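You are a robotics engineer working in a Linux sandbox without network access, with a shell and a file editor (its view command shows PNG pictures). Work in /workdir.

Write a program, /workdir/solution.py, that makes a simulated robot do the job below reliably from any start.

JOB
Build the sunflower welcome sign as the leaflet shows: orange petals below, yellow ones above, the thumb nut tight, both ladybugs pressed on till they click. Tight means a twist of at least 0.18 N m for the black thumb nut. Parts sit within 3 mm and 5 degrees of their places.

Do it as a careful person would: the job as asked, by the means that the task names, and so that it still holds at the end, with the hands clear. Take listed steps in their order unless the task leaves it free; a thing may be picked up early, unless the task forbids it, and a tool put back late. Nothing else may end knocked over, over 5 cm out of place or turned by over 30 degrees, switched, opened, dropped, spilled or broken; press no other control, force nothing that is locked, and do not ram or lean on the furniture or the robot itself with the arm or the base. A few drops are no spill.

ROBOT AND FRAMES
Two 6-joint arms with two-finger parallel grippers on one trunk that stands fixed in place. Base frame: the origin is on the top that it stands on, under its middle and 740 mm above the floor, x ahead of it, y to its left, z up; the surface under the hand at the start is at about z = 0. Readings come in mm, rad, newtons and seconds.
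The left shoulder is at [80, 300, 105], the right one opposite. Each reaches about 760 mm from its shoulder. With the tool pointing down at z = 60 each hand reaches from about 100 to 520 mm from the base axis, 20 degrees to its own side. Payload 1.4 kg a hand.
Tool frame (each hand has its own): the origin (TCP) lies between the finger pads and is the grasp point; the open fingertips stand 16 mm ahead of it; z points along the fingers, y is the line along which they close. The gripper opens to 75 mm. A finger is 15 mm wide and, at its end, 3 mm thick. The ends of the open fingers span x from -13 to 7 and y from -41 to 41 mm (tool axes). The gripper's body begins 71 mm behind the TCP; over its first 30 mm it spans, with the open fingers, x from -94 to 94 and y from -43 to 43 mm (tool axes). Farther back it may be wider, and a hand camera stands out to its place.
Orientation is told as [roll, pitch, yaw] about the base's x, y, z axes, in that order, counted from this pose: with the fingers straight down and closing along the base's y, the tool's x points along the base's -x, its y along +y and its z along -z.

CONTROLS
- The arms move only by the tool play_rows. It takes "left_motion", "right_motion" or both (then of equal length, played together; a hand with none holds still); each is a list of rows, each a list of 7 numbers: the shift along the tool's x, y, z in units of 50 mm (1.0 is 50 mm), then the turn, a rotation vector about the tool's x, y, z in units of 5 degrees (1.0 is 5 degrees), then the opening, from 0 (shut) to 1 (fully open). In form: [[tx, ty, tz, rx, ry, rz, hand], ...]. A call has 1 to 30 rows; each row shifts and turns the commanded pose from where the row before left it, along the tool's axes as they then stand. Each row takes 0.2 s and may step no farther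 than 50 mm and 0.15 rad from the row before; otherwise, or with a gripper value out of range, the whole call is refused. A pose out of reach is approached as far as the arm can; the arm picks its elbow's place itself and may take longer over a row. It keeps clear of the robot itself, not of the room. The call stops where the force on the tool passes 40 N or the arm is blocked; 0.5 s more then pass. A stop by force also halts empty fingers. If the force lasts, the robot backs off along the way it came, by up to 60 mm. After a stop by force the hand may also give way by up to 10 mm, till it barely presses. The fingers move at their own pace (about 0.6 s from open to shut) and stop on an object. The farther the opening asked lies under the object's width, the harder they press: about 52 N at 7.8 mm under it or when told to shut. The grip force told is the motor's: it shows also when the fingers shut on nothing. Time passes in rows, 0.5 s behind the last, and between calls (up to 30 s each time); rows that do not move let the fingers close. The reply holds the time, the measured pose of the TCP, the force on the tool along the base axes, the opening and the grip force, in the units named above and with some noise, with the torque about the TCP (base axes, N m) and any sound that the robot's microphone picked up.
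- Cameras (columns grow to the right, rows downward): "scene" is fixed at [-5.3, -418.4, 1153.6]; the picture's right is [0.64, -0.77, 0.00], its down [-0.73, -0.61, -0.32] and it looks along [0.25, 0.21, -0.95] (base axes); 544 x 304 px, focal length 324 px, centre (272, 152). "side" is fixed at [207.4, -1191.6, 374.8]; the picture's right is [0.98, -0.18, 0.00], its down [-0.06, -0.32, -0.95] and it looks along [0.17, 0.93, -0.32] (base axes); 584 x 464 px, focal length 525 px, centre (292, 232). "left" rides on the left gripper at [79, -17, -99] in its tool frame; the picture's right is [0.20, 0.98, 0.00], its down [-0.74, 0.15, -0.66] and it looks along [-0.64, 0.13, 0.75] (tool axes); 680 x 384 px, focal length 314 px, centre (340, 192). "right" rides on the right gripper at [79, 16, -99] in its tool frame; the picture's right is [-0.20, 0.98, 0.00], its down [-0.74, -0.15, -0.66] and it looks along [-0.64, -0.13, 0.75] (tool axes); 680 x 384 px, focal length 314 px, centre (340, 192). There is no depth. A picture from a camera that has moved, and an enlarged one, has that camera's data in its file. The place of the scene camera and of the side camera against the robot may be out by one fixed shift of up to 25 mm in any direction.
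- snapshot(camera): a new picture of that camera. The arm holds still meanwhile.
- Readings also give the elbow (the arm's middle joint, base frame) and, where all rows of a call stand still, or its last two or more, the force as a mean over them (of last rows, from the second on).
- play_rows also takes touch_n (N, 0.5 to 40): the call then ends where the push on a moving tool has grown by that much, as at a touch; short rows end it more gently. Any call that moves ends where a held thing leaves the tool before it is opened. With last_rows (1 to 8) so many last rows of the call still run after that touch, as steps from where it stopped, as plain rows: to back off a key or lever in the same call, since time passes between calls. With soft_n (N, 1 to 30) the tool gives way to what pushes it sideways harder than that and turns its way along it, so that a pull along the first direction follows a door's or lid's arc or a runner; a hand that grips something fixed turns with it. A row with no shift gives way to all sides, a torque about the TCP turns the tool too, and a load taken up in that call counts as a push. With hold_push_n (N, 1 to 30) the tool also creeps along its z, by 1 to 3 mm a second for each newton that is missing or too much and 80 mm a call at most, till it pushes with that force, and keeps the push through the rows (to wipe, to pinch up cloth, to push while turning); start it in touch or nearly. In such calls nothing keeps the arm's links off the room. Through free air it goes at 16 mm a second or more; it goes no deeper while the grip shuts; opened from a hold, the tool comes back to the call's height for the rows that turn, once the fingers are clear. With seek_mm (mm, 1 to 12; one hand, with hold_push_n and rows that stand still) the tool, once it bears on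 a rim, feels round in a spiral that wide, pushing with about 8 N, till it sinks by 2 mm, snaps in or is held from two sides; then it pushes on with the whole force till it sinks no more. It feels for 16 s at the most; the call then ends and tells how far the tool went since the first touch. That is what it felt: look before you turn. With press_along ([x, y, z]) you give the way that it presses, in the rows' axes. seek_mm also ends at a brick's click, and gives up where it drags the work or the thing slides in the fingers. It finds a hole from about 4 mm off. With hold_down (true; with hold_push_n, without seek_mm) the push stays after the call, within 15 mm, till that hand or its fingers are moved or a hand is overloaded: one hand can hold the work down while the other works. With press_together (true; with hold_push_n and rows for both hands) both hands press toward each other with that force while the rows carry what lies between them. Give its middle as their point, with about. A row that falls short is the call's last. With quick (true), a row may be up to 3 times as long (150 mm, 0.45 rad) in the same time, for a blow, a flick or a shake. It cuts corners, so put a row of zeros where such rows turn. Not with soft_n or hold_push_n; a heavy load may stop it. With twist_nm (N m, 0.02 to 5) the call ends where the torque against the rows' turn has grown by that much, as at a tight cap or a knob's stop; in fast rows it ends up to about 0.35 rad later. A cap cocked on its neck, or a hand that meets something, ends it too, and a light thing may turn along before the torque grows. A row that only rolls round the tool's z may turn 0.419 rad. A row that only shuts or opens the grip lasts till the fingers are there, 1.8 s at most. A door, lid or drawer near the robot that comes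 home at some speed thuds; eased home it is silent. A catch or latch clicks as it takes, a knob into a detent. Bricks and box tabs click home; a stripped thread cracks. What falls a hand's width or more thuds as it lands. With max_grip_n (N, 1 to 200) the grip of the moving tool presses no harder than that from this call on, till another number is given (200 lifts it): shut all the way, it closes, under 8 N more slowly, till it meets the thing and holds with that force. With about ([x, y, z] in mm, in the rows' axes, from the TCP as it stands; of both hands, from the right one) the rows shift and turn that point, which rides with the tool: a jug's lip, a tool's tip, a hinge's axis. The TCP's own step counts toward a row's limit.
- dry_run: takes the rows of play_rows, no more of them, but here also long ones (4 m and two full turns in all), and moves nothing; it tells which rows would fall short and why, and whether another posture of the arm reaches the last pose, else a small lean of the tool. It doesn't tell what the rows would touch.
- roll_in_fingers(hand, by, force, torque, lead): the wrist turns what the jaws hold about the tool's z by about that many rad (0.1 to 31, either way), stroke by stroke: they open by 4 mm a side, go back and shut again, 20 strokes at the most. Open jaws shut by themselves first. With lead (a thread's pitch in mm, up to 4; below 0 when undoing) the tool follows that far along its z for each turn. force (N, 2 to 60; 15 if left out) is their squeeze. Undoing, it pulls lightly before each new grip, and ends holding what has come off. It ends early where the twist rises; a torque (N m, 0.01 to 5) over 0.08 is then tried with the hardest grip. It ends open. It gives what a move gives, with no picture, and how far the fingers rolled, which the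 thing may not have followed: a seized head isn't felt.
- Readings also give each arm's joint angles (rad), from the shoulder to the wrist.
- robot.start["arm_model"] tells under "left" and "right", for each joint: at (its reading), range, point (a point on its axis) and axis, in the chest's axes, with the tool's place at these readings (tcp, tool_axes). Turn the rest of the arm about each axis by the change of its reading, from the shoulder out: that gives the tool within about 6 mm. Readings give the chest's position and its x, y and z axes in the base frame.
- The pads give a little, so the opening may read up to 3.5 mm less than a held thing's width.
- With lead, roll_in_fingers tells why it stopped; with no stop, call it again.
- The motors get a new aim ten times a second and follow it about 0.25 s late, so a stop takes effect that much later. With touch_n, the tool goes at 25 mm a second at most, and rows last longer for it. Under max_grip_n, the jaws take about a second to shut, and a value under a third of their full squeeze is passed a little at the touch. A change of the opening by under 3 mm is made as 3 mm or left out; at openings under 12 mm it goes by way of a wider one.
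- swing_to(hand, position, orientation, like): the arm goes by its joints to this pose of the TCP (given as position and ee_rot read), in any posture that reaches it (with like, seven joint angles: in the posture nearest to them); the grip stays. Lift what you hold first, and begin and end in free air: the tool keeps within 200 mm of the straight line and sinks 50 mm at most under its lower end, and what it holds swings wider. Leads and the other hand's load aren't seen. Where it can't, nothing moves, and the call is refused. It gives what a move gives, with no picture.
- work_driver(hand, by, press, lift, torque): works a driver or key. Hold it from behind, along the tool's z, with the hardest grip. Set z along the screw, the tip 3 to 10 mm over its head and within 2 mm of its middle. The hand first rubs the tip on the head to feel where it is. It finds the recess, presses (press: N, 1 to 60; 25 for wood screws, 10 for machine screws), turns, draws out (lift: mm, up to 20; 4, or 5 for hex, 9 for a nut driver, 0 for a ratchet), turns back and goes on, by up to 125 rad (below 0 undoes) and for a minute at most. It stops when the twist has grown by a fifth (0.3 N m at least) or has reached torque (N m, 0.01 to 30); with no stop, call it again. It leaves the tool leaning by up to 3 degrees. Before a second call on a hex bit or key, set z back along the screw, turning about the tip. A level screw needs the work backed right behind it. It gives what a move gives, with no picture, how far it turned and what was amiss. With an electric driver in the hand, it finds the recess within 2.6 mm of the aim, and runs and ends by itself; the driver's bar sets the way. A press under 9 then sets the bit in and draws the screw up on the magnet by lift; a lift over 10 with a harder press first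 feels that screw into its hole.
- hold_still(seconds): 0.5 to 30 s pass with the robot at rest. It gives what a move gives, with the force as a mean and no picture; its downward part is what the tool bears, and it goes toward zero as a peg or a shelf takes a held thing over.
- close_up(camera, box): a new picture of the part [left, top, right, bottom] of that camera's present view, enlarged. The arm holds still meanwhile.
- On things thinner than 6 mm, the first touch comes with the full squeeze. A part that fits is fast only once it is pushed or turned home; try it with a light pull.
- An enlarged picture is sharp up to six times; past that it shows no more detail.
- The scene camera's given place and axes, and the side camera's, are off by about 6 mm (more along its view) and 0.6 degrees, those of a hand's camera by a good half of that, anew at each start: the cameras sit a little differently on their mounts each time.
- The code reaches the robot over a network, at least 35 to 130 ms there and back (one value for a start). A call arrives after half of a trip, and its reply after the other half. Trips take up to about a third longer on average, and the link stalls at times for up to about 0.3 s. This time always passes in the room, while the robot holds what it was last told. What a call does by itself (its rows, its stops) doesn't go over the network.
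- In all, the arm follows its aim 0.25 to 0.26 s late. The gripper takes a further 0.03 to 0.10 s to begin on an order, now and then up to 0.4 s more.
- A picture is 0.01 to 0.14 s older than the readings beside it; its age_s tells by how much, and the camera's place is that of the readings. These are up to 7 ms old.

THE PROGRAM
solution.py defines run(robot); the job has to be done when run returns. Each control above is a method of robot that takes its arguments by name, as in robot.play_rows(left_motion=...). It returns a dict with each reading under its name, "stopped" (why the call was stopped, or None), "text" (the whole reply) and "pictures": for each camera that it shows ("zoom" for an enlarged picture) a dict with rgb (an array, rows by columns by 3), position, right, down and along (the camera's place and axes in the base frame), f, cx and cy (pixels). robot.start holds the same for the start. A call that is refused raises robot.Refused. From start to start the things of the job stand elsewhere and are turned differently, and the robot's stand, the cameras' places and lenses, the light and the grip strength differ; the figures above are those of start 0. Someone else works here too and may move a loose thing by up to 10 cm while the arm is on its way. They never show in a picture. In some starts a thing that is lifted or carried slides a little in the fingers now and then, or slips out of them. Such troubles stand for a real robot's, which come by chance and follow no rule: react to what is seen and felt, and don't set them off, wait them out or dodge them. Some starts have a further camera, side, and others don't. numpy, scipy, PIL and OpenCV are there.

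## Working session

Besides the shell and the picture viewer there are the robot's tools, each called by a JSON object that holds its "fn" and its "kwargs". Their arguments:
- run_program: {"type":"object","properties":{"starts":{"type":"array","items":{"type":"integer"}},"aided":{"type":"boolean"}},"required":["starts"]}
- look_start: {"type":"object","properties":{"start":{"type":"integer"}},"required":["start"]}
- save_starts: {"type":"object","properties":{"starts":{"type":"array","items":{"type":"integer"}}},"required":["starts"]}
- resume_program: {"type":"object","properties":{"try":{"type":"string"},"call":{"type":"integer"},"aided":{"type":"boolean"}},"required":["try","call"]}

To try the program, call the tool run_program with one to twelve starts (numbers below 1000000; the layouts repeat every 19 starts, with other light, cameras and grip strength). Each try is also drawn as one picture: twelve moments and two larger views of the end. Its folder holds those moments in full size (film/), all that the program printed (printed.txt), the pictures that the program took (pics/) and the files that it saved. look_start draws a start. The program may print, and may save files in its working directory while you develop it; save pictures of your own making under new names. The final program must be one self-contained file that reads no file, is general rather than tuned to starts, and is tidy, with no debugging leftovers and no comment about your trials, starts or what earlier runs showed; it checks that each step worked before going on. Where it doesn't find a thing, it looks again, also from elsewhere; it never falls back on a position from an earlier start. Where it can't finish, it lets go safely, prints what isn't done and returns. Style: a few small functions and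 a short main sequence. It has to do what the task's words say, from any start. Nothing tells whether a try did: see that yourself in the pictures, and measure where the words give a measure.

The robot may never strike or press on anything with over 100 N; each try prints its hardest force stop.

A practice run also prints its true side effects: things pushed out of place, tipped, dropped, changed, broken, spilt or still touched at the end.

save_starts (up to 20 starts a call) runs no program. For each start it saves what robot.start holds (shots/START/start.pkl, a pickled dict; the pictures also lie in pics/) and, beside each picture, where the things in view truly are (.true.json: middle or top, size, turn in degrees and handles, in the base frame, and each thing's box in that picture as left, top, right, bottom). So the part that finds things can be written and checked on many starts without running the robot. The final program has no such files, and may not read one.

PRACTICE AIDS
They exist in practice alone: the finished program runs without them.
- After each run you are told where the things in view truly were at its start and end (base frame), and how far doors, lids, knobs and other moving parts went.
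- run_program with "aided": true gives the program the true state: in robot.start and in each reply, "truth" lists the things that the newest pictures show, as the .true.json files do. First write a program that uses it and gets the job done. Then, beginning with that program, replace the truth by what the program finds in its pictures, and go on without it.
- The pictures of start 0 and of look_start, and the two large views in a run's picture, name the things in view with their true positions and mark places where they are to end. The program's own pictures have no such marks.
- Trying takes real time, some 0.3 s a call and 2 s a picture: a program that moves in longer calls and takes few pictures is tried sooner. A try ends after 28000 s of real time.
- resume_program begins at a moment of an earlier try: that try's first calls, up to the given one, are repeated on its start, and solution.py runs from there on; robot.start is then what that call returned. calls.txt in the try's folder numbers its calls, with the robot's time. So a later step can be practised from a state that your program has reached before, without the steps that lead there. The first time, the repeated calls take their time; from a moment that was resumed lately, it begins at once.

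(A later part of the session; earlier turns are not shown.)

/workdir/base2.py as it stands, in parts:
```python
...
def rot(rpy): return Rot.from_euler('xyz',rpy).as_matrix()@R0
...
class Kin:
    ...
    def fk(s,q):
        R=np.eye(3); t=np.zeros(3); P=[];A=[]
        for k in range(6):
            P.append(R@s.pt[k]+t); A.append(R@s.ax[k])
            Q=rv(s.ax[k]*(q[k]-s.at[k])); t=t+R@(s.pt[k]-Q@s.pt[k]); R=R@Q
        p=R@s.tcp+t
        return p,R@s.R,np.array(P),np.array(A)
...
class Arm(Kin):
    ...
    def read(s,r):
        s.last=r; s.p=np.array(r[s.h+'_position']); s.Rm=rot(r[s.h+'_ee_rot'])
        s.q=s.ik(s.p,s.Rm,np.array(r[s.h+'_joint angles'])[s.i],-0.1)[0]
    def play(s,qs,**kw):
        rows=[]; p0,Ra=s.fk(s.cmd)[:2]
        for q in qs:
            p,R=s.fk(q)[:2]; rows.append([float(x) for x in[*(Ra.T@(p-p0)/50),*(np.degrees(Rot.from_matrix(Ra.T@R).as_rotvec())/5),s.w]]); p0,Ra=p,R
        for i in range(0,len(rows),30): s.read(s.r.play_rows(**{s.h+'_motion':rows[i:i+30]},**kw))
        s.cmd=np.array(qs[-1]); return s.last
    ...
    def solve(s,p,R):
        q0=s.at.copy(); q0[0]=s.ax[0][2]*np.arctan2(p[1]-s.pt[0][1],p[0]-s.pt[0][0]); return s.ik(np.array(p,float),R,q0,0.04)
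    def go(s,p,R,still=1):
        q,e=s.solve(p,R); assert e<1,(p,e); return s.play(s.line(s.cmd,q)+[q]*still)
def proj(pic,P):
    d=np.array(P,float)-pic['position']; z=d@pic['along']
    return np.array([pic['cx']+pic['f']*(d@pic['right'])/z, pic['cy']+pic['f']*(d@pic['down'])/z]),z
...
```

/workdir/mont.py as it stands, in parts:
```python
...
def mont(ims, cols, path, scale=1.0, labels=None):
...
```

```bash
cd /workdir; cat bundle.py; cat dev.py; cat mont.py; cat fitfinger.py
```

```text
"""Development tool: multi-view fit of parametric convex-solid models to picture edges."""
from dev import *
from kin import *
from scipy.optimize import least_squares
from scipy.spatial import ConvexHull
from scipy.ndimage import map_coordinates, gaussian_filter1d
def ring(r,z,n=16,c=(0,0),ph=0):
    a=ph+np.arange(n)*2*np.pi/n; return np.c_[c[0]+r*np.cos(a),c[1]+r*np.sin(a),np.full(n,z)]
def lathe(prof,n=16,c=(0,0),ph=0): return np.vstack([ring(r,z,n,c,ph) for r,z in prof])
def camT(pic): 
    T=np.eye(4); u,_,v=np.linalg.svd(np.c_[pic['right'],pic['down'],pic['along']]); T[:3,:3]=u@v; T[:3,3]=pic['position']; return T
def se3(v):
    T=np.eye(4); T[:3,:3]=rv(v[3:]); T[:3,3]=v[:3]; return T
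def ap(T,P): return P@T[:3,:3].T+T[:3,3]
def pr(pic,P,k=(0,0,0,0)):
    x=P[...,:2]/P[...,2:]; x=x*(1+k[0]+k[1]*(x**2).sum(-1,keepdims=True))
    return x*pic['f']+[pic['cx']+k[2],pic['cy']+k[3]]
def hidden(P,eye,planes,m=0.25):
    out=np.zeros(len(P),bool); d=eye-P
    for pl in planes:
        a=P@pl[:,:3].T+pl[:,3]+m; b=d@pl[:,:3].T; t=-a/np.where(b==0,1e-9,b)
        out|=np.maximum(np.where(b<0,t,-9e9).max(1),0)<np.minimum(np.where(b>=0,t,9e9).min(1),1)
    return out
def samples(pic,T,solids,rims=(),step=3):
    """T: model->camera. returns idx a, idx b, frac, solid no."""
    out=[];off=0;eye=np.linalg.inv(T)[:3,3]
    V=np.vstack(list(solids)+list(rims)); C=ap(T,V)
    planes=[np.unique(ConvexHull(s).equations.round(5),axis=0) for s in solids]
    for k,s in enumerate(list(solids)+list(rims)):
        if k<len(solids):
            h=ConvexHull(s); vis=h.equations[:,:3]@eye+h.equations[:,3]>0; E=[]
            for f in np.nonzero(vis)[0]:
                for j in range(3):
                    if not vis[h.neighbors[f,j]]:
                        a,b=h.simplices[f][[(j+1)%3,(j+2)%3]]
                        if np.cross(s[a]-eye,s[b]-eye)@(s.mean(0)-eye)<0: a,b=b,a
                        E.append((a,b))
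        else: E=[(i,(i+1)%len(s)) for i in range(len(s))]
        for a,b in E:
            L=np.linalg.norm(s[a]-s[b]); z=max(60,(C[off+a,2]+C[off+b,2])/2); n=int(L*pic['f']/z/step+np.random.rand())
            n=min(n,60)
            for t in (np.arange(n)+0.5)/max(n,1): out.append((off+a,off+b,t,k))
        off+=len(s)
    o=np.array(out); a,b,t,k=o[:,0].astype(int),o[:,1].astype(int),o[:,2:3],o[:,3].astype(int)
    P=V[a]*(1-t)+V[b]*t; Pc=ap(T,P); u=pr(pic,Pc); H,W=pic['rgb'].shape[:2]
    ok=(Pc[:,2]>30)&(u[:,0]>4)&(u[:,0]<W-4)&(u[:,1]>4)&(u[:,1]<H-4)&~hidden(P,eye,planes)
    d=pr(pic,ap(T,P+0.01*(V[b]-V[a])))-u; d/=np.linalg.norm(d,axis=1)[:,None]+1e-12; n=np.c_[d[:,1],-d[:,0]]
    return a[ok],b[ok],t[ok],k[ok],u[ok],n[ok]
def search(pic,u,n,R,test):
    s=np.arange(-R-3,R+3.01,0.25); X=(u[:,None]+n[:,None]*s[None,:,None]-0.5).astype(np.float32)
    pf=cv2.remap(pic['rgb'].astype(np.float32),X[...,0],X[...,1],cv2.INTER_LINEAR,borderMode=cv2.BORDER_REPLICATE)
    g=np.linalg.norm(gaussian_filter1d(pf,3,axis=1,order=1),axis=2)*4
    inn=np.roll(pf,8,1); out=np.roll(pf,-8,1)
    sc=g*test(inn,out)*(np.abs(s)<=R); i=sc.argmax(1); r=np.arange(len(u)); i=np.clip(i,1,len(s)-2)
    a,b,c=g[r,i-1],g[r,i],g[r,i+1]; pk=(b>=a)&(b>=c)&(sc[r,i]>6)
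    return s[i]+0.25*np.clip(0.5*(a-c)/(a-2*b+c-1e-9),-1,1),pk
def bundle(pics,Ts,model,x0,test,ranges=(10,6,3,2,2),free=None,intr=False,prior=None):
    names=list(x0); x=dict(x0); K=np.zeros(4)
    for it,R in enumerate(ranges):
        obs=[]; so,ri=model(x)
        for pic,T in zip(pics,Ts):
            a,b,t,k,u,n=samples(pic,T,so,ri); d,ok=search(pic,u,n,R*max(1,pic['f']/314)**0.5,lambda i,o:test(i,o,k))
            obs.append((a[ok],b[ok],t[ok],(u+n*d[:,None])[ok],n[ok],k[ok]))
        fr=[] if it==0 else (free or names); nk=4 if intr and it>1 else 0
        def verts(xx): s_,r_=model(xx); return np.vstack(list(s_)+list(r_))
        def res(V,T,pic,o,K): a,b,t,m,n,_=o; return ((pr(pic,ap(T,V[a]*(1-t)+V[b]*t),K)-m)*n).sum(1)
        for inner in range(6):
            V=verts(x); dV=[verts({**x,f:x[f]+1e-3}) for f in fr]; G=len(fr)+nk; N=G+6*len(pics); A=np.zeros((N,N)); g=np.zeros(N); allr=[]
            for j,(pic,T,o) in enumerate(zip(pics,Ts,obs)):
                r=res(V,T,pic,o,K); allr.append(r)
                J=[(res(v,T,pic,o,K)-r)/1e-3 for v in dV]+[(res(V,T,pic,o,K+1e-4*e)-r)/1e-4 for e in np.eye(4)[:nk]]+[(res(V,T@se3(1e-4*e),pic,o,K)-r)/1e-4 for e in np.eye(6)]
                J=np.array(J).T; w=1/(1+(r/max(0.4,R/5))**2)**2; I=np.r_[np.arange(G),G+6*j+np.arange(6)]
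                A[np.ix_(I,I)]+=J.T@(J*w[:,None]); g[I]+=J.T@(w*r)
            damp=np.r_[np.ones(G)*0.3,np.tile([0.02]*3+[100]*3,len(pics))]
            d=-np.linalg.solve(A+np.diag(damp),g)
            for i,f in enumerate(fr): x[f]+=d[i]
            K[:nk]+=d[len(fr):G]
            for j in range(len(pics)): Ts[j]=Ts[j]@se3(d[G+6*j:G+6*j+6])
        if it==len(ranges)-1 and it: print(R,'n',sum(map(len,allr)),'med',np.median(np.abs(np.concatenate(allr))).round(3),(K*1000).round(1) if intr else '')
    if len(ranges)>1: print({k:round(float(v),2) for k,v in x.items()}); print([round(float(np.median(np.abs(r))),2) if len(r) else None for r in allr])
    return x,Ts,obs
def show(pic,T,solids,rims=(),obs=None,sc=2):
    im=cv2.resize(pic['rgb'][...,::-1],None,fx=sc,fy=sc,interpolation=cv2.INTER_CUBIC)
    for p in samples(pic,T,solids,rims,step=2)[4]: cv2.circle(im,(int(p[0]*sc),int(p[1]*sc)),0,(255,255,0),-1)
    if obs is not None:
        for p in obs[3]: cv2.circle(im,(int(p[0]*sc),int(p[1]*sc)),0,(255,0,255),-1)
    return im[::-1,::-1]
import cv2, json, numpy as np, pickle, glob
from mont import mont
np.set_printoptions(precision=2,suppress=True,linewidth=200)
def load(f):
    f=f.replace('.png',''); p=json.load(open(f+'.json')); p={k:(np.array(v) if isinstance(v,list) else v) for k,v in p.items()}
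    p['rgb']=cv2.imread(f+'.png')[...,::-1].copy(); return p
def proj(pic,P):
    d=np.array(P,float)-pic['position']; z=d@pic['along']
    return np.stack([pic['cx']+pic['f']*(d@pic['right'])/z, pic['cy']+pic['f']*(d@pic['down'])/z],-1)
def ortho(pic,c,z,half,res,yaw=0):
    n=int(2*half/res); g=(np.arange(n)-n/2)*res; X,Y=np.meshgrid(g,-g); cs,sn=np.cos(yaw),np.sin(yaw)
    P=np.dstack([c[0]+cs*X-sn*Y,c[1]+sn*X+cs*Y,X*0+z]); u=(proj(pic,P)-0.5).astype(np.float32)
    im=cv2.remap(pic['rgb'][...,::-1].copy(),u[...,0],u[...,1],cv2.INTER_CUBIC)
    return im
def grid(im,res,step=10):
    im=im.copy(); n=im.shape[0]
    for k in range(-50,51):
        x=int(round(n/2+k*step/res))
        if 0<=x<n:
            for a in ((slice(None),x),(x,slice(None))): im[a]=im[a]*0.7+(0.3*255 if k%5 else np.array([0,0,76]))
    return im
import cv2, numpy as np, pickle, sys
def mont(ims, cols, path, scale=1.0, labels=None):
    h=max(i.shape[0] for i in ims); w=max(i.shape[1] for i in ims)
    rows=(len(ims)+cols-1)//cols
    M=np.zeros((rows*h,cols*w,3),np.uint8)
    for k,i in enumerate(ims):
        i=i.copy()
        if i.ndim==2: i=np.dstack([i]*3)
        if labels: cv2.putText(i,str(labels[k]),(4,16),0,0.55,(255,0,255),2)
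        M[(k//cols)*h:(k//cols)*h+i.shape[0],(k%cols)*w:(k%cols)*w+i.shape[1]]=i
    if scale!=1: M=cv2.resize(M,None,fx=scale,fy=scale,interpolation=cv2.INTER_AREA if scale<1 else cv2.INTER_CUBIC)
    cv2.imwrite(path,M)
from bundle import *
def TT(p,R): T=np.eye(4);T[:3,:3]=R;T[:3,3]=p;return T
pics=[];Ts=[];Ws=[]
def add(p,r,h):
    pics.append(p); Ts.append(np.linalg.inv(camT(p))@TT(r[h+'_position'],rot(r[h+'_ee_rot']))); Ws.append(r[h+'_width'])
V=pickle.load(open('runs/013_start0/views.pkl','rb'))
for h in('left','right'):
    for p in V[h]: add(p,p['r'],h)
for i in range(1,19):
    s=pickle.load(open(f'shots/{i}/start.pkl','rb'))
    for h in('left','right'): add(s['pictures'][h],s,h)
J_=lambda j:j if j>7 else j//4*4
for j in range(8): Ts[j]=Ts[J_(j)]
T0=[T.copy() for T in Ts]
def model(x,w):
    sec=lambda n,z,s:[[a,s*(w/2+b),z] for a,b in((x['n'+n],x['i'+n]),(x['n'+n],x['o'+n]),(x['f'+n],x['i'+n]),(x['f'+n],x['i'+n]+2))]
    Z={'0':x['z0'],'1':x['z1'],'2':x['z2'],'3':-35}
    return [np.array(sec(a,Z[a],s)+sec(b,Z[b],s)) for s in(1,-1) for a,b in('01','12','23')]
x=dict(z0=16,z1=10,z2=0,n0=5,f0=-3,i0=0,o0=2.5,n1=5,f1=-7,i1=0,o1=3.5,n2=5,f2=-13,i2=0.3,o2=5.5,n3=6,f3=-38,i3=2,o3=21)
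test=lambda i,o:(i.max(-1)<85)&(o.max(-1)>i.max(-1)*1.4+12)
x.update({'z0': 16, 'z1': 13, 'z2': -11.5, 'n0': 6.6, 'f0': -3.1, 'i0': 0.0, 'o0': 2.2, 'n1': 7., 'f1': -4.7, 'i1': 0, 'o1': 2.4, 'n2': 7., 'f2': -27.3, 'i2': 0.2, 'o2': 6.9, 'n3': 7.0, 'f3': -48.3, 'i3': 1.9, 'o3': 16.4});free=[k for k in x if k not in('z0','n1','n2','n3')]
for it,R in enumerate((14,10,8,5,3,2,2,2,2,2,2,2)):
    obs=[]
    for p,T,w in zip(pics,Ts,Ws):
        so=model(x,w); a,b,t,k,u,n=samples(p,T,so,step=2); Vv=np.vstack(so); d,ok=search(p,u,n,R,test)
        ok&=(np.abs(Vv[a,2]-Vv[b,2])>1)|(Vv[a,2]>x['z0']-.1)
        obs.append((a[ok],b[ok],t[ok],(u+n*d[:,None])[ok],n[ok]))
    fr=free if it else []
    def res(Vv,T,pic,o): a,b,t,m,n=o; return ((pr(pic,ap(T,Vv[a]*(1-t)+Vv[b]*t))-m)*n).sum(1)
    for inner in range(4):
        G=len(fr);N=G+6*len(pics);A=np.zeros((N,N));g=np.zeros(N);allr=[]
        for j,(p,T,w,o) in enumerate(zip(pics,Ts,Ws,obs)):
            Vv=np.vstack(model(x,w)); r=res(Vv,T,p,o); allr.append(r)
            J=np.array([(res(np.vstack(model({**x,f:x[f]+1e-3},w)),T,p,o)-r)/1e-3 for f in fr]+[(res(Vv,T@se3(1e-4*e),p,o)-r)/1e-4 for e in np.eye(6)]).T
            wt=1/(1+(r/max(.5,R/3))**2)**2; I=np.r_[np.arange(G),G+6*J_(j)+np.arange(6)]
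            A[np.ix_(I,I)]+=J.T@(J*wt[:,None]); g[I]+=J.T@(wt*r)
            E=np.linalg.inv(T0[j])@T; e=np.r_[E[:3,3],Rot.from_matrix(E[:3,:3]).as_rotvec()]; pw=np.array([1/9]*3+[1/0.004**2]*3)*0.5
            A[I[-6:],I[-6:]]+=pw; g[I[-6:]]+=pw*e
        d=-np.linalg.solve(A+np.diag(np.r_[np.ones(G)*0.3,np.zeros(N-G)+1e-6]),g)
        for i,f in enumerate(fr): x[f]+=d[i]
        for j in range(len(pics)): Ts[j]=Ts[j]@se3(d[G+6*J_(j):G+6*J_(j)+6])
    if it>9: print(R,np.median(np.abs(np.concatenate(allr))).round(2),sum(map(len,allr)))
print({k:round(float(v),1) for k,v in x.items()})
E=np.array([np.r_[e[:3,3],np.degrees(Rot.from_matrix(e[:3,:3]).as_rotvec())] for e in [np.linalg.inv(a)@b for a,b in zip(T0,Ts)]])
print(E[[0,4]],[np.round(np.median(np.abs(r)),2) for r in allr[:8]],np.linalg.inv(Ts[4]),np.linalg.inv(T0[4])); print('left',E[8::2].mean(0),E[8::2].std(0),'right',E[9::2].mean(0),E[9::2].std(0))
mont([show(pics[i],Ts[i],model(x,Ws[i]),sc=2)[100:620,200:1100] for i in(0,3,4,6)],2,'tmp/a.png',0.9)
```

View /workdir/start0/pics/000_scene.png

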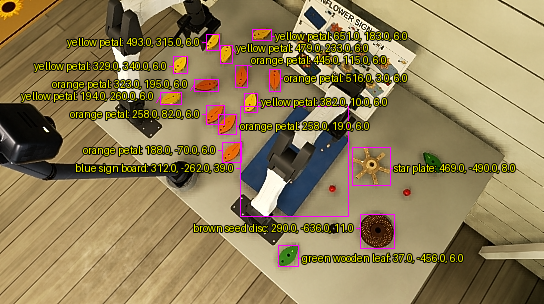

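```bash
cd /workdir; ls runs/005_start0/pics | head -60; python -c "
from dev import *
ims=[cv2.imread(f)[::-1,::-1] for f in sorted(glob.glob('runs/005_start0/pics/0*.png')) if 4<=int(f.split('/')[-1][:3])<=16]
print([i.shape for i in ims])
mont(ims,4,'tmp/a.png',0.7,labels=list(range(len(ims))))
ims=[cv2.imread(f'shots/{i}/pics/000_scene.png') for i in range(19)]
mont(ims,4,'tmp/b.png',0.9,labels=list(range(len(ims))))
"; ls shots/0/pics; cat shots/0/pics/000_scene.true.json | head -c 1500
```

```text
000_left.json
000_left.png
000_right.json
000_right.png
000_scene.json
000_scene.png
000_side.json
000_side.png
003_right.json
003_right.png
004_zoom.json
004_zoom.png
005_zoom.json
005_zoom.png
006_zoom.json
006_zoom.png
007_zoom.json
007_zoom.png
008_zoom.json
008_zoom.png
009_zoom.json
009_zoom.png
013_right.json
013_right.png
014_zoom.json
014_zoom.png
015_zoom.json
015_zoom.png
016_zoom.json
016_zoom.png
021_right.json
021_right.png
022_zoom.json
022_zoom.png
028_right.json
028_right.png
029_zoom.json
029_zoom.png
035_right.json
035_right.png
036_zoom.json
036_zoom.png
042_right.json
042_right.png
048_right.json
048_right.png
054_right.json
054_right.png
060_right.json
060_right.png
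061_zoom.json
061_zoom.png
066_right.json
066_right.png
068_zoom.json
068_zoom.png
072_left.json
072_left.png
078_left.json
078_left.png
[(384, 680, 3), (384, 680, 3), (384, 680, 3), (384, 680, 3), (384, 680, 3), (384, 680, 3), (384, 680, 3), (384, 680, 3), (384, 680, 3), (384, 680, 3)]
000_left.json
000_left.png
000_left.true.json
000_right.json
000_right.png
000_right.true.json
000_scene.json
000_scene.png
000_scene.true.json
000_side.json
000_side.png
000_side.true.json
{"time_s": 0.0, "things": [{"name": "blue sign board", "centre": [312.0, -262.0, 39.0], "size": [360.0, 235.0, 78.0], "yaw": 2.0, "tilt": 0, "foot_top_z": [0.0, 78.0], "box": [240, 106, 348, 216]}, {"name": "orange petal", "centre": [258.0, 19.0, 6.0], "size": [92.0, 45.0, 11.0], "yaw": 0.0, "tilt": 0, "foot_top_z": [0.0, 11.0], "box": [218, 114, 236, 134]}, {"name": "orange petal", "centre": [258.0, 82.0, 6.0], "size": [92.0, 45.0, 11.0], "yaw": 1.0, "tilt": 0, "foot_top_z": [0.0, 11.0], "box": [206, 105, 224, 124]}, {"name": "orange petal", "centre": [323.0, 195.0, 6.0], "size": [92.0, 45.0, 11.0], "yaw": 144.0, "tilt": 0, "foot_top_z": [0.0, 11.0], "box": [194, 79, 218, 91]}, {"name": "orange petal", "centre": [188.0, -70.0, 6.0], "size": [92.0, 45.0, 11.0], "yaw": -1.0, "tilt": 0, "foot_top_z": [0.0, 11.0], "box": [222, 142, 241, 162]}, {"name": "orange petal", "centre": [516.0, 3.0, 6.0], "size": [92.0, 45.0, 11.0], "yaw": -141.0, "tilt": 0, "foot_top_z": [0.0, 11.0], "box": [269, 69, 280, 91]}, {"name": "orange petal", "centre": [445.0, 115.0, 6.0], "size": [92.0, 45.0, 11.0], "yaw": 34.0, "tilt": 0, "foot_top_z": [0.0, 11.0], "box": [235, 65, 247, 87]}, {"name": "star plate", "centre": [469.0, -490.0, 8.0], "size": [128.0, 140.0, 17.0], "yaw": -100.0, "tilt": 0, "foot_top_z": [0.0, 17.0], "box":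 [352, 147, 390, 185]}, {"name": "yellow petal", "centre": [329.0, 340.0, 6.0], "size": [82.0, 45.0, 11.0], "yaw": 11.0, "tilt": 0, "foot_top_z": [0.0, 11.0], "box": [173, 56, 1
```

View /workdir/tmp/a.png

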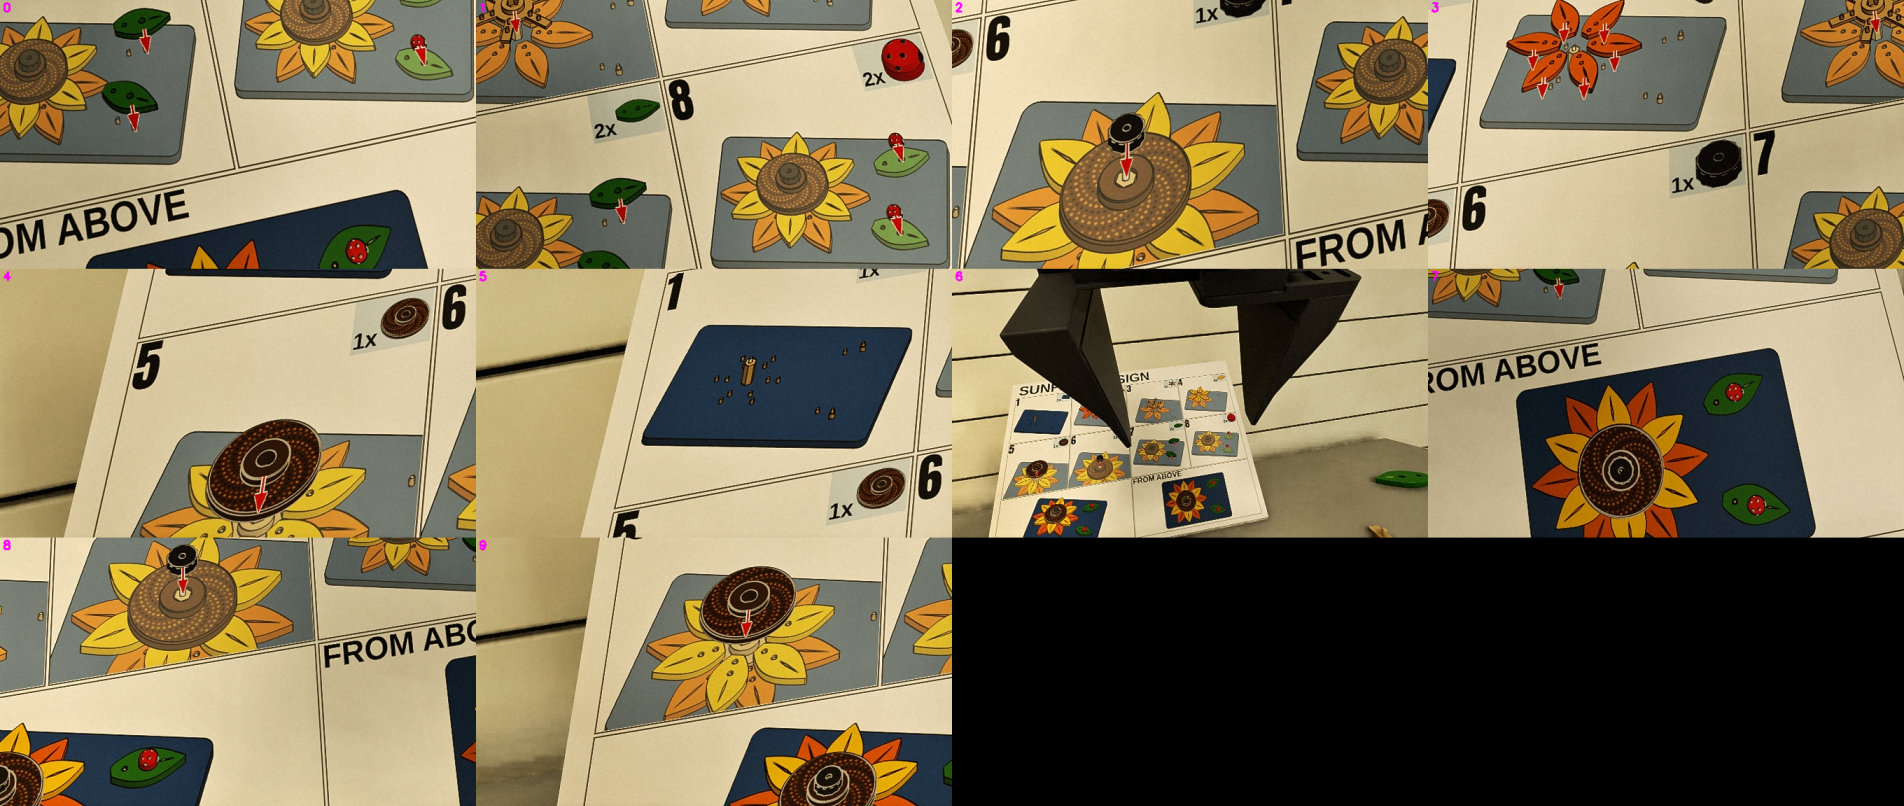

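View /workdir/tmp/b.png

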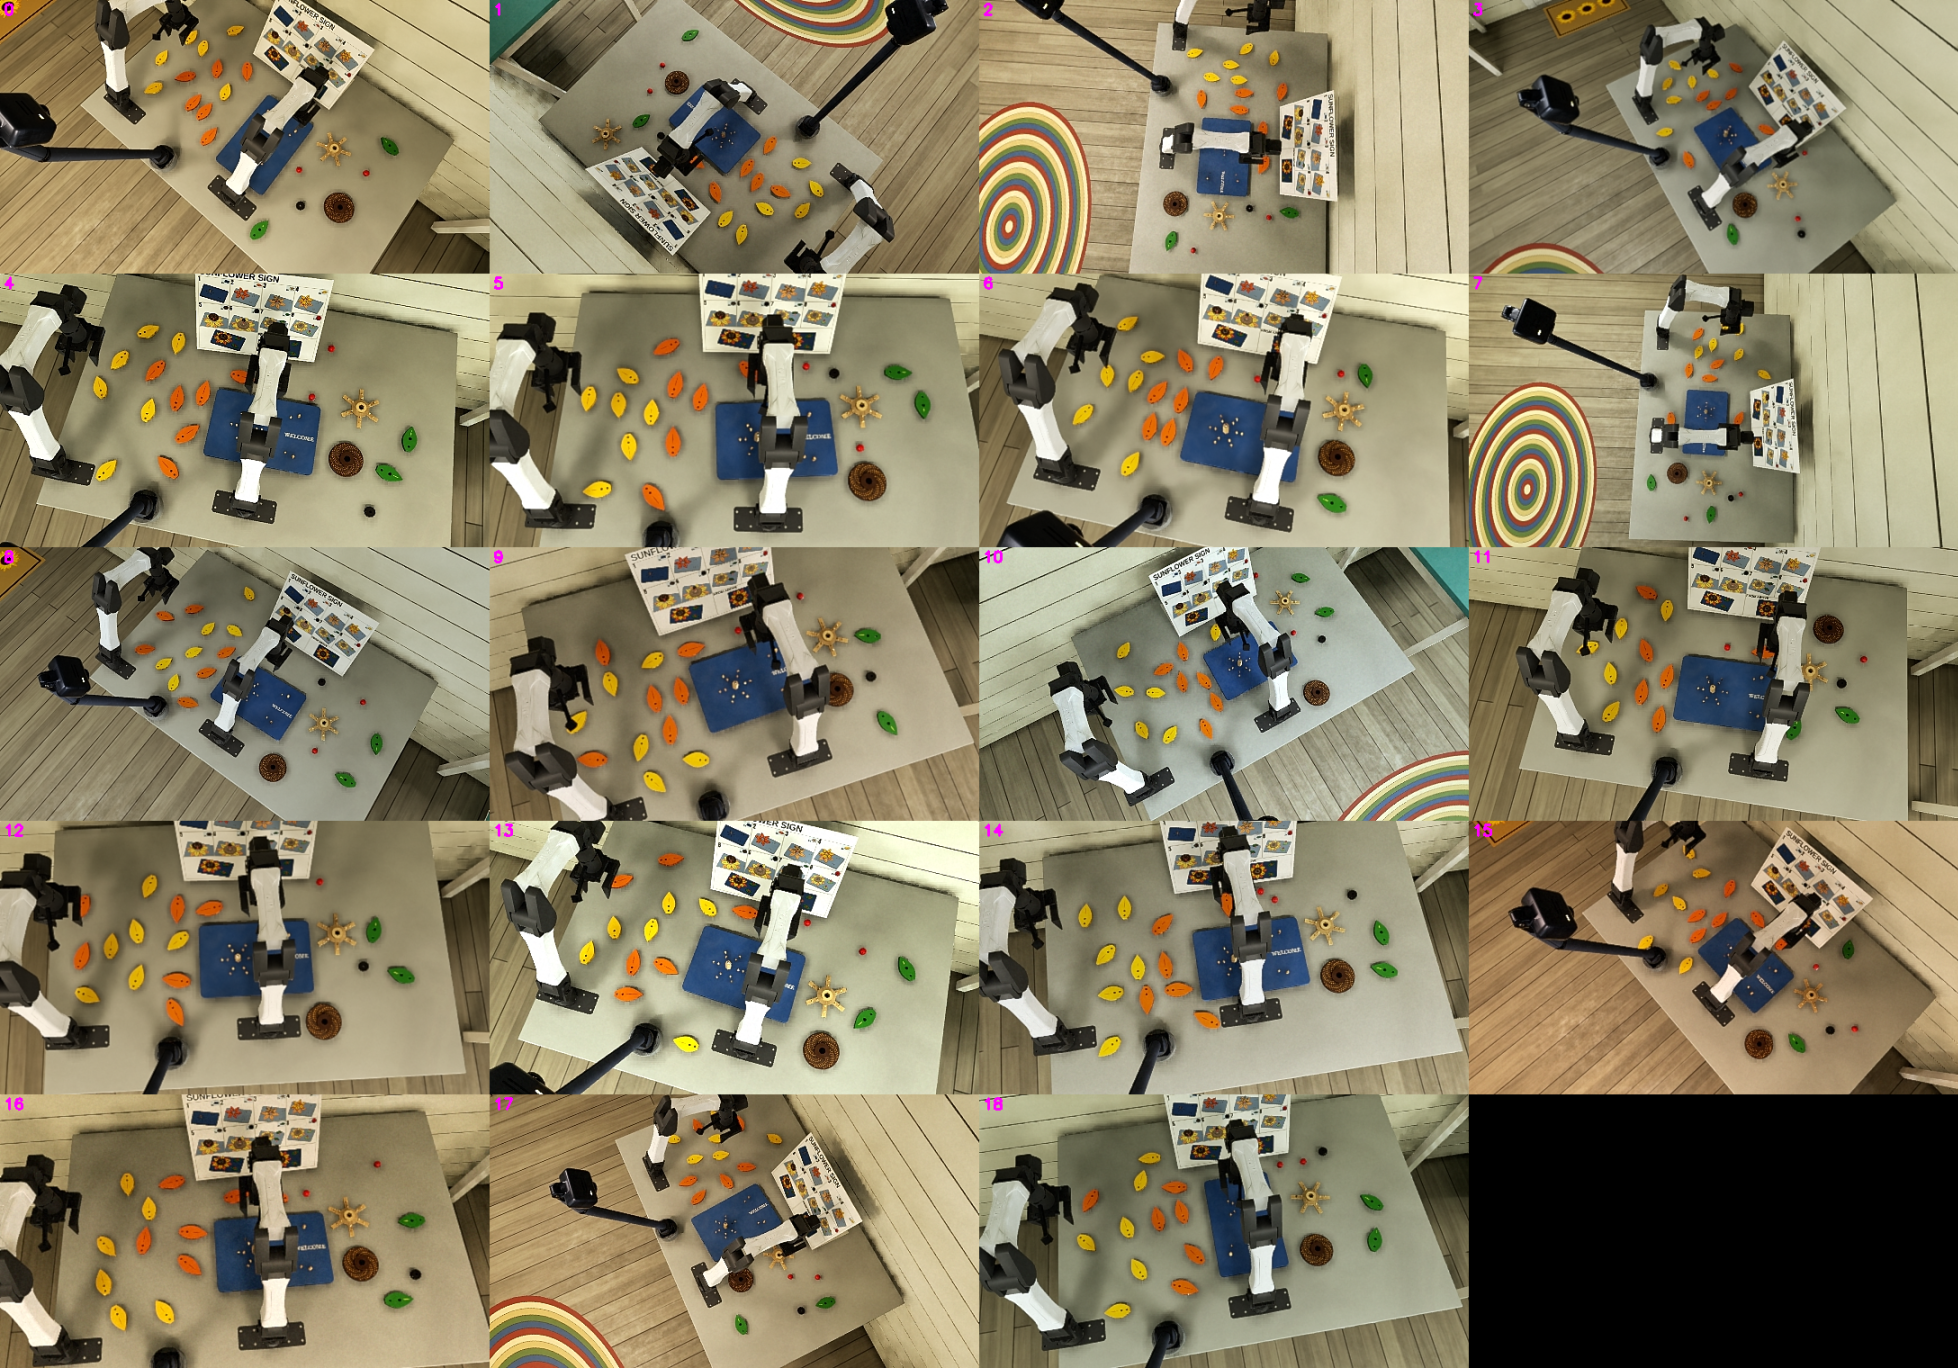

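```bash
cd /workdir; python -c "
from dev import *
a=cv2.imread('runs/005_start0/pics/014_zoom.png')[::-1,::-1]
b=cv2.imread('runs/005_start0/pics/005_zoom.png')[::-1,::-1]
c=cv2.imread('runs/005_start0/pics/004_zoom.png')[::-1,::-1]
r=lambda i:cv2.resize(i,(480,480),interpolation=cv2.INTER_CUBIC)
mont([r(a[130:230,390:490]),r(a[290:384,420:514]),r(b[35:135,560:660]),r(c[300:384,470:554])],4,'tmp/a.png')
"; cat runs/012_start0/calls.txt | head -20; ls runs/012_start0/pics | head -80; cat fitparts2.py
```

```text
1 0.8 s play_rows
2 4.8 s play_rows
3 6.2 s play_rows
4 6.2 s close_up
5 10.4 s play_rows
6 10.4 s close_up
7 14.6 s play_rows
8 14.7 s close_up
9 15.4 s play_rows
10 22.0 s play_rows
11 23.6 s play_rows
12 25.1 s play_rows
13 25.2 s close_up
14 27.8 s play_rows
15 27.8 s close_up
16 30.6 s play_rows
17 30.7 s close_up
18 33.5 s play_rows
19 33.5 s close_up
20 36.7 s play_rows
000_left.json
000_left.png
000_right.json
000_right.png
000_scene.json
000_scene.png
000_side.json
000_side.png
005_zoom.json
005_zoom.png
007_zoom.json
007_zoom.png
010_zoom.json
010_zoom.png
016_zoom.json
016_zoom.png
019_zoom.json
019_zoom.png
021_zoom.json
021_zoom.png
024_zoom.json
024_zoom.png
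026_zoom.json
026_zoom.png
029_zoom.json
029_zoom.png
034_zoom.json
034_zoom.png
036_zoom.json
036_zoom.png
039_zoom.json
039_zoom.png
041_zoom.json
041_zoom.png
044_zoom.json
044_zoom.png
049_zoom.json
049_zoom.png
051_zoom.json
051_zoom.png
054_zoom.json
054_zoom.png
056_zoom.json
056_zoom.png
059_zoom.json
059_zoom.png
064_zoom.json
064_zoom.png
066_zoom.json
066_zoom.png
069_zoom.json
069_zoom.png
071_zoom.json
071_zoom.png
073_zoom.json
073_zoom.png
075_zoom.json
075_zoom.png
080_zoom.json
080_zoom.png
082_zoom.json
082_zoom.png
085_zoom.json
085_zoom.png
087_zoom.json
087_zoom.png
089_zoom.json
089_zoom.png
091_zoom.json
091_zoom.png
097_left.json
097_left.png
099_left.json
099_left.png
102_left.json
102_left.png
104_left.json
104_left.png
from fitparts import *
import fitboard
def petal2(x):
    def o(d,z):
        w=np.maximum(np.array([x[f'w{i}'] for i in range(len(ST))])-d,0.1); X=(ST-.5)*(x['L']-2*d); q=np.r_[np.c_[X,-w],np.c_[X,w][::-1]]; return np.c_[q,q[:,0]*0+z]
    return [np.r_[o(x['bb'],0),o(0,x['bb']),o(0,11-x['bt']),o(x['bt'],11)]],[ring(x['r1'],11,24,(x['h1'],0))[::-1],ring(x['r2'],11,24,(x['h1']+x['sp'],0))[::-1]]
gt=lambda i,o,k:np.where((k==0)[:,None],(i[...,1]>1.3*i[...,0])&(o[...,1]<1.2*o[...,0])&(o.max(-1)>40),i.max(-1)<0.75*o.max(-1))
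def star(x):
    S=[lathe([(x['R'],0),(x['R'],x['t'])],32)]
    for k in range(6):
        Q=rv([0,0,k*np.pi/3+x['ph']])
        S.append(np.array([[a,b,z] for a in(20,x['L']) for b in(-x['w'],x['w']) for z in(0,x['t'])])@Q.T)
    for k in range(6):
        Q=rv([0,0,k*np.pi/3+x['ph']])
        for r in('r1','r2'): S.append(lathe([(x['pr'],x['t']),(x['pr'],x['p1']),(x['pr']-.8,x['p1']+1.3)],16,(x[r],0))@Q.T)
    S.append(lathe([(x['hr'],x['t']),(x['hr'],x['H'])],32))
    return S,[ring(x['hex'],x['H'],6,ph=x['ph'])[::-1],ring(x['hr'],x['H'],32)]
def stest(i,o,k):
    return np.where((k<7)[:,None],(hsv(i)[...,1]>hsv(o)[...,1]+0.12),np.where((k==20)[:,None],i.max(-1)<0.8*o.max(-1),True))
def disc(x):
    return [lathe([(x['R']-x['bb'],0),(x['R'],x['bb']),(x['R'],x['t']-x['bt']),(x['R']-x['bt'],x['t'])],48),lathe([(x['hr'],x['t']),(x['hr'],x['H']-.7),(x['hr']-.7,x['H'])],32)],[ring(x['r'],x['H'],24)[::-1]]
dtest=lambda i,o,k:np.where((k==0)[:,None],(i[...,1]<0.75*o[...,1])&(o.max(-1)>60)&~satur(o,.55),np.where((k==2)[:,None],i.max(-1)<0.7*o.max(-1),(i.max(-1)<170)&(o.max(-1)<170)))
def nut(x): return [lathe([(x['R']-x['b'],0),(x['R'],x['b']),(x['R'],x['H']-x['b']),(x['R']-x['b'],x['H'])],32)],[ring(x['r'],x['H'],24)[::-1]]
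def bug(x): return [lathe([(x['R0'],0),(x['R'],x['c'])]+[(x['R']*np.cos(a),x['c']+x['d']*np.sin(a)) for a in np.linspace(0,1.45,7)[1:]],32)],[]
def post(x):
    S,_=fitboard.model({**fitboard.x0,'cr':14,'h':15.7,'cx':-56,'r1':34,'r2':51,'pr':3.05,'p1':8.2,'p2':9.5,'pt':2.3}); S=S[1:13]
    return S+[lathe([(x['hr'],15.7),(x['hr'],x['h1']),(x['ht'],x['h2'])],6,(-56,0),np.pi/6),lathe([(x['sr'],x['h2']),(x['sr'],x['s1']),(x['st'],x['s2'])],16,(-56,0))],[]
if __name__=='__main__':
    n=sys.argv[1:]
    if 'p' in n:
        B=dict(bb=.5,bt=.5)
        run('orange',V8['orange'],(323,195),144,petal2,dict(L=92,h1=-36,sp=17,r1=3.7,r2=3.7,**B,**W(22.5)),ptest,['sp'])
        run('yellow',Z(80,82,85,91),(194,260),157,petal2,dict(L=82,h1=-31,sp=17,r1=3.7,r2=3.7,**B,**W(22.5)),ptest,['sp'])
        run('leaf',Z(64,66,69,75)+[load('runs/005_start0/pics/054_right')],(27,-463),-6,petal2,dict(L=88,h1=-28,sp=28,r1=3.7,r2=5,**B,**W(23.5)),gt,['sp'])
    if 's' in n: run('star',Z(6,9,13,16,20,23,27,d='runs/007_start0/pics/'),(428,-462),-103,star,dict(R=29,t=5,L=70,w=7,ph=np.pi/2,r1=34,r2=51,pr=3,p1=13,hr=18,H=17,hex=10),stest,['L','ph'],R=(30,20,10,6,4,3,2,2))
    if 'd' in n: run('disc',Z(16,19,21,24,26,29),(286,-643),0,disc,dict(R=56,bb=.5,bt=1.5,t=10,hr=22,H=22,r=9.5),dtest,['R'])
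    if 'n' in n:
        run('nut',Z(34,36,39,41,44),(197,-527),0,nut,dict(R=16,b=1,H=14,r=3),lambda i,o,k:i.max(-1)<0.7*o.max(-1),['R'])
        run('bug',Z(49,51,54,56,59),(302,-438),0,bug,dict(R=12,R0=12,c=7,d=10),lambda i,o,k:satur(i)&~satur(o),['R'])
    if 'o' in n: run('post',Z(5,7,10)+Z(22,29,d='runs/005_start0/pics/'),(313,-263),2.4,post,dict(hr=9.3,h1=65,ht=8.6,h2=66,sr=3,s1=77,st=2,s2=78),lambda i,o,k:np.where((k==13)[:,None],True,fitboard.warm(i)&fitboard.blue(o)),[],R=(20,12,8,5,3,2,2))
```

View /workdir/tmp/a.png

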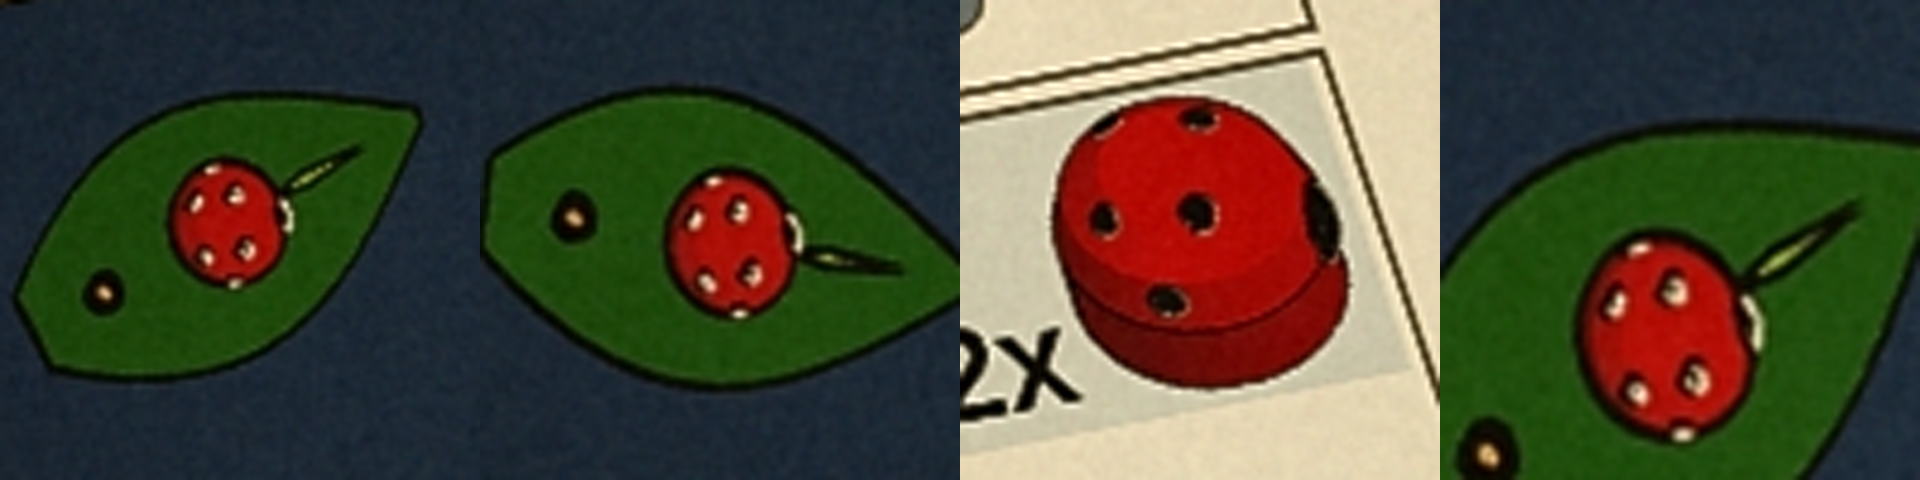

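```bash
cd /workdir; cat base2.py > solution.py; cat >> solution.py <<'E'
def rows_to(a,qs):
    rows=[]; p0,Ra=a.fk(a.cmd)[:2]
    for q in qs:
        p,R=a.fk(q)[:2]; rows.append([float(x) for x in[*(Ra.T@(p-p0)/50),*(np.degrees(Rot.from_matrix(Ra.T@R).as_rotvec())/5),a.w]]); p0,Ra=p,R
    return rows
def zoom(robot,cam,P,size):
    pic=robot.start['pictures'][cam]; H,W=pic['rgb'].shape[:2]
    u,z=proj(pic,P); hw=pic['f']*size/z/2; hh=hw*H/W; u=np.clip(u,[hw,hh],[W-hw,H-hh])
    return robot.close_up(camera=cam,box=[int(u[0]-hw),int(u[1]-hh),int(u[0]+hw),int(u[1]+hh)])['pictures']['zoom']
def run(robot):
    np.set_printoptions(precision=3,suppress=True,linewidth=200)
    a=Arm(robot,'right'); V=[]
    a.go([330,-480,110],rot([0,0,0]),3); V.append((zoom(robot,'side',a.p+[20,0,100],420),a.last))
    a.go([330,-480,110],rot([0,0,-1.57]),3); V.append((zoom(robot,'side',a.p+[20,0,100],420),a.last))
    a.go([330,-480,110],rot([0,0,1.2]),3); V.append((zoom(robot,'side',a.p+[20,0,100],420),a.last))
    a.go([640,-560,110],rot([0,-1.0,-0.42]),3); V.append((zoom(robot,'side',[350,-450,150],800),a.last))
    a.go([150,-620,130],rot([0,0,-1.3]),3)
    V.append((zoom(robot,'side',[650,-280,150],500),a.last)); V.append((zoom(robot,'side',[30,-100,100],500),a.last))
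    pickle.dump(V,open('views.pkl','wb'))
    # dry run
    for P,yaw in(([37,-456,60],-1.7),([37,-456,20],-1.7),([37,-456,20],-0.1),([60,-420,20],-0.1),([50,-100,30],1.57),([800,-300,30],0)):
        q,e=a.solve(P,rot([0,0,yaw])); p,R=a.fk(a.cmd)[:2]
        rows=rows_to(a,[a.cmd+(q-a.cmd)*t for t in(.25,.5,.75,1)])
        try: r=robot.dry_run(right_motion=rows); print(P,yaw,round(e,1),q,{k:v for k,v in r.items() if k!='pictures'} if P[2]==60 else r['text'])
        except robot.Refused as x: print('refused',x)
    # falling short
    r=robot.play_rows(right_motion=[[0,0,-0.6,0,0,0,1]]*8); print('short:',r['stopped'],r['text'])
    D=np.array([.011,.021,-.021,.02,.02,-.019])
    def settle(q):
        a.play([q+D*m*(-1)**k for k,m in enumerate(np.linspace(1.4,.6,10)) for _ in(0,1)]+[q]); return a.q-q
    for k in range(2):
        q,e=a.solve([200,-600,120-20*k],rot([0,0,-1.0]))
        r=robot.swing_to(hand='right',position=[200,-600,120-20*k],orientation=[0,0,-1.0]); a.read(r); a.cmd=q
        print('swing',r['time'],r['text'][:300],a.q-q,settle(q),r['pictures'].keys() if 'pictures' in r else None)
    # touch stop on the table
    a.w=0; a.go([200,-720,40],rot([0,0,-1.2]),3); print('before',a.p,a.last['time'])
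    r=robot.play_rows(right_motion=[[0,0,.1,0,0,0,0]]*12,touch_n=6); print('touch:',r['stopped'],r['text'])
    r=robot.play_rows(right_motion=[[0,0,-.2,0,0,0,0]]*5); a.read(r); a.cmd=a.q.copy(); print(a.p); print(settle(a.cmd.copy()),a.p)
E
```

```text
(no output)
```

{"fn": "run_program", "kwargs": {"starts": [0]}}

```text
start 0: the program ran to its end; ended at 48 s after 27 calls; force stops 0; side effects: none; picture: runs/014_start0/film.png
truly, at the start (base frame, mm): blue sign board middle [312.0, -262.0, 39.0], turned 2.0 degrees; orange petal middle [258.0, 19.0, 6.0], turned 0.0 degrees; orange petal middle [258.0, 82.0, 6.0], turned 1.0 degrees; orange petal middle [323.0, 195.0, 6.0], turned 144.0 degrees; orange petal middle [188.0, -70.0, 6.0], turned -1.0 degrees; orange petal middle [516.0, 3.0, 6.0], turned -141.0 degrees; orange petal middle [445.0, 115.0, 6.0], turned 34.0 degrees; star plate middle [469.0, -490.0, 8.0], turned -100.0 degrees; yellow petal middle [329.0, 340.0, 6.0], turned 11.0 degrees; yellow petal middle [194.0, 260.0, 6.0], turned 157.0 degrees; yellow petal middle [382.0, 10.0, 6.0], turned 23.0 degrees; yellow petal middle [479.0, 233.0, 6.0], turned -154.0 degrees; yellow petal middle [493.0, 315.0, 6.0], turned 6.0 degrees; yellow petal middle [651.0, 183.0, 6.0], turned -28.0 degrees; brown seed disc middle [290.0, -636.0, 11.0], turned -89.0 degrees; green wooden leaf middle [37.0, -456.0, 6.0], turned -6.0 degrees
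truly, at the end (base frame, mm): blue sign board middle [312.0, -262.0, 39.0], turned 2.0 degrees; orange petal middle [258.0, 19.0, 6.0], turned 0.0 degrees; orange petal middle [258.0, 82.0, 6.0], turned 1.0 degrees; orange petal middle [323.0, 195.0, 6.0], turned 144.0 degrees; orange petal middle [188.0, -70.0, 6.0], turned -1.0 degrees; orange petal middle [516.0, 3.0, 6.0], turned -141.0 degrees; orange petal middle [445.0, 115.0, 6.0], turned 34.0 degrees; star plate middle [469.0, -490.0, 8.0], turned -100.0 degrees; yellow petal middle [329.0, 340.0, 6.0], turned 11.0 degrees; yellow petal middle [194.0, 260.0, 6.0], turned 157.0 degrees; yellow petal middle [382.0, 10.0, 6.0], turned 23.0 degrees; yellow petal middle [479.0, 233.0, 6.0], turned -154.0 degrees; yellow petal middle [493.0, 315.0, 6.0], turned 6.0 degrees; yellow petal middle [651.0, 183.0, 6.0], turned -28.0 degrees; brown seed disc middle [290.0, -636.0, 11.0], turned -89.0 degrees; green wooden leaf middle [37.0, -456.0, 6.0], turned -6.0 degrees
04, -0.01]
right_width: 74.9
right_grasp_force: 0.1
right_joint angles: [-1.304, 0.442, 0.0, 1.194, 1.504, 1.569, -0.007]
right_elbow: [95.0, -428.0, 343.9]
right hand out of reach, approached as far as the arm can: row 1 (row 1: joint 4 at its end (1 is at the shoulder); short by 5.0 mm and 0.0 rad)
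right joints allow a turn about the tool's z of: [2.094, -2.094]
chest position: [-0.1, -0.1, 105.0]
chest axes: [[1.0, 0.0, 0.0], [0.0, 1.0, 0.0], [0.0, 0.0, 1.0]]
swing 26.1 time: 26.1
left_position: [397.5, 293.6, 113.1]
left_ee_rot: [-0.014, 0.011, 0.007]
left_force: [0.1, 0.7, -0.7]
left_ft_torque: [0.03, 0.02, 0.01]
left_width: 74.9
left_grasp_force: 0.1
left_joint angles: [0.01, 0.438, 0.0, 1.339, 1.375, 1.557, 0.017]
left_elbow: [192.0, 299.1, 344.3]
right_positio [ 0.005  0.028 -0.013  0.028 -0.001  0.03 ] [-0.     0.008  0.003 -0.001 -0.002 -0.   ] dict_keys([])
swing 31.7 time: 31.7
left_position: [397.5, 293.6, 113.2]
left_ee_rot: [-0.014, 0.011, 0.007]
left_force: [0.1, -0.3, 0.5]
left_ft_torque: [-0.02, -0.02, -0.02]
left_width: 74.9
left_grasp_force: 0.1
left_joint angles: [0.01, 0.438, 0.0, 1.339, 1.375, 1.557, 0.017]
left_elbow: [192.0, 299.1, 344.3]
right_posi [-0.001  0.006 -0.009  0.02  -0.002 -0.001] [-0.001  0.007  0.001 -0.001  0.001  0.001] dict_keys([])
before [ 200.5 -718.3   44.6] 39.2
touch: stopped in row 11 (right hand): the force on the tool changed by as much as was asked; the commanded pose now lies on the row's line, as far along as the tool got time: 42.0
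left_position: [397.5, 293.5, 113.2]
left_ee_rot: [-0.014, 0.011, 0.007]
left_force: [1.1, -0.3, -0.3]
left_ft_torque: [-0.02, -0.02, -0.01]
left_width: 74.9
left_grasp_force: 0.1
left_joint angles: [0.01, 0.438, 0.0, 1.339, 1.375, 1.557, 0.017]
left_elbow: [192.0, 299.1, 344.3]
right_position: [201.1, -720.4, 19.4]
right_ee_rot: [-0.002, -0.019, -1.183]
right_force: [-0.9, 3.8, -0.6]
right_ft_torque: [-0.02, 0.01, 0.0]
right_width: 0.0
right_grasp_force: 39.6
right_joint angles: [-1.241, 0.922, 0.0, 0.904, 1.295, 1.571, -0.058]
right_elbow: [135.0, -518.0, 265.0]
right joints allow a turn about the tool's z of: [2.094, -2.094]
chest position: [-0.1, -0.1, 105.0]
chest axes: [[1.0, 0.0, 0.0], [0.0, 1.0, 0.0], [0.0, 0.0, 1.0]]
stopped in row 11 (right hand): the force on the tool changed by as much as was asked; the commanded pose now lies on the row's line, as far along as the tool got
[ 201.9 -721.4   70.5]
[-0.006  0.002  0.038 -0.012 -0.     0.01 ] [ 198.3 -718.    61.2]
```

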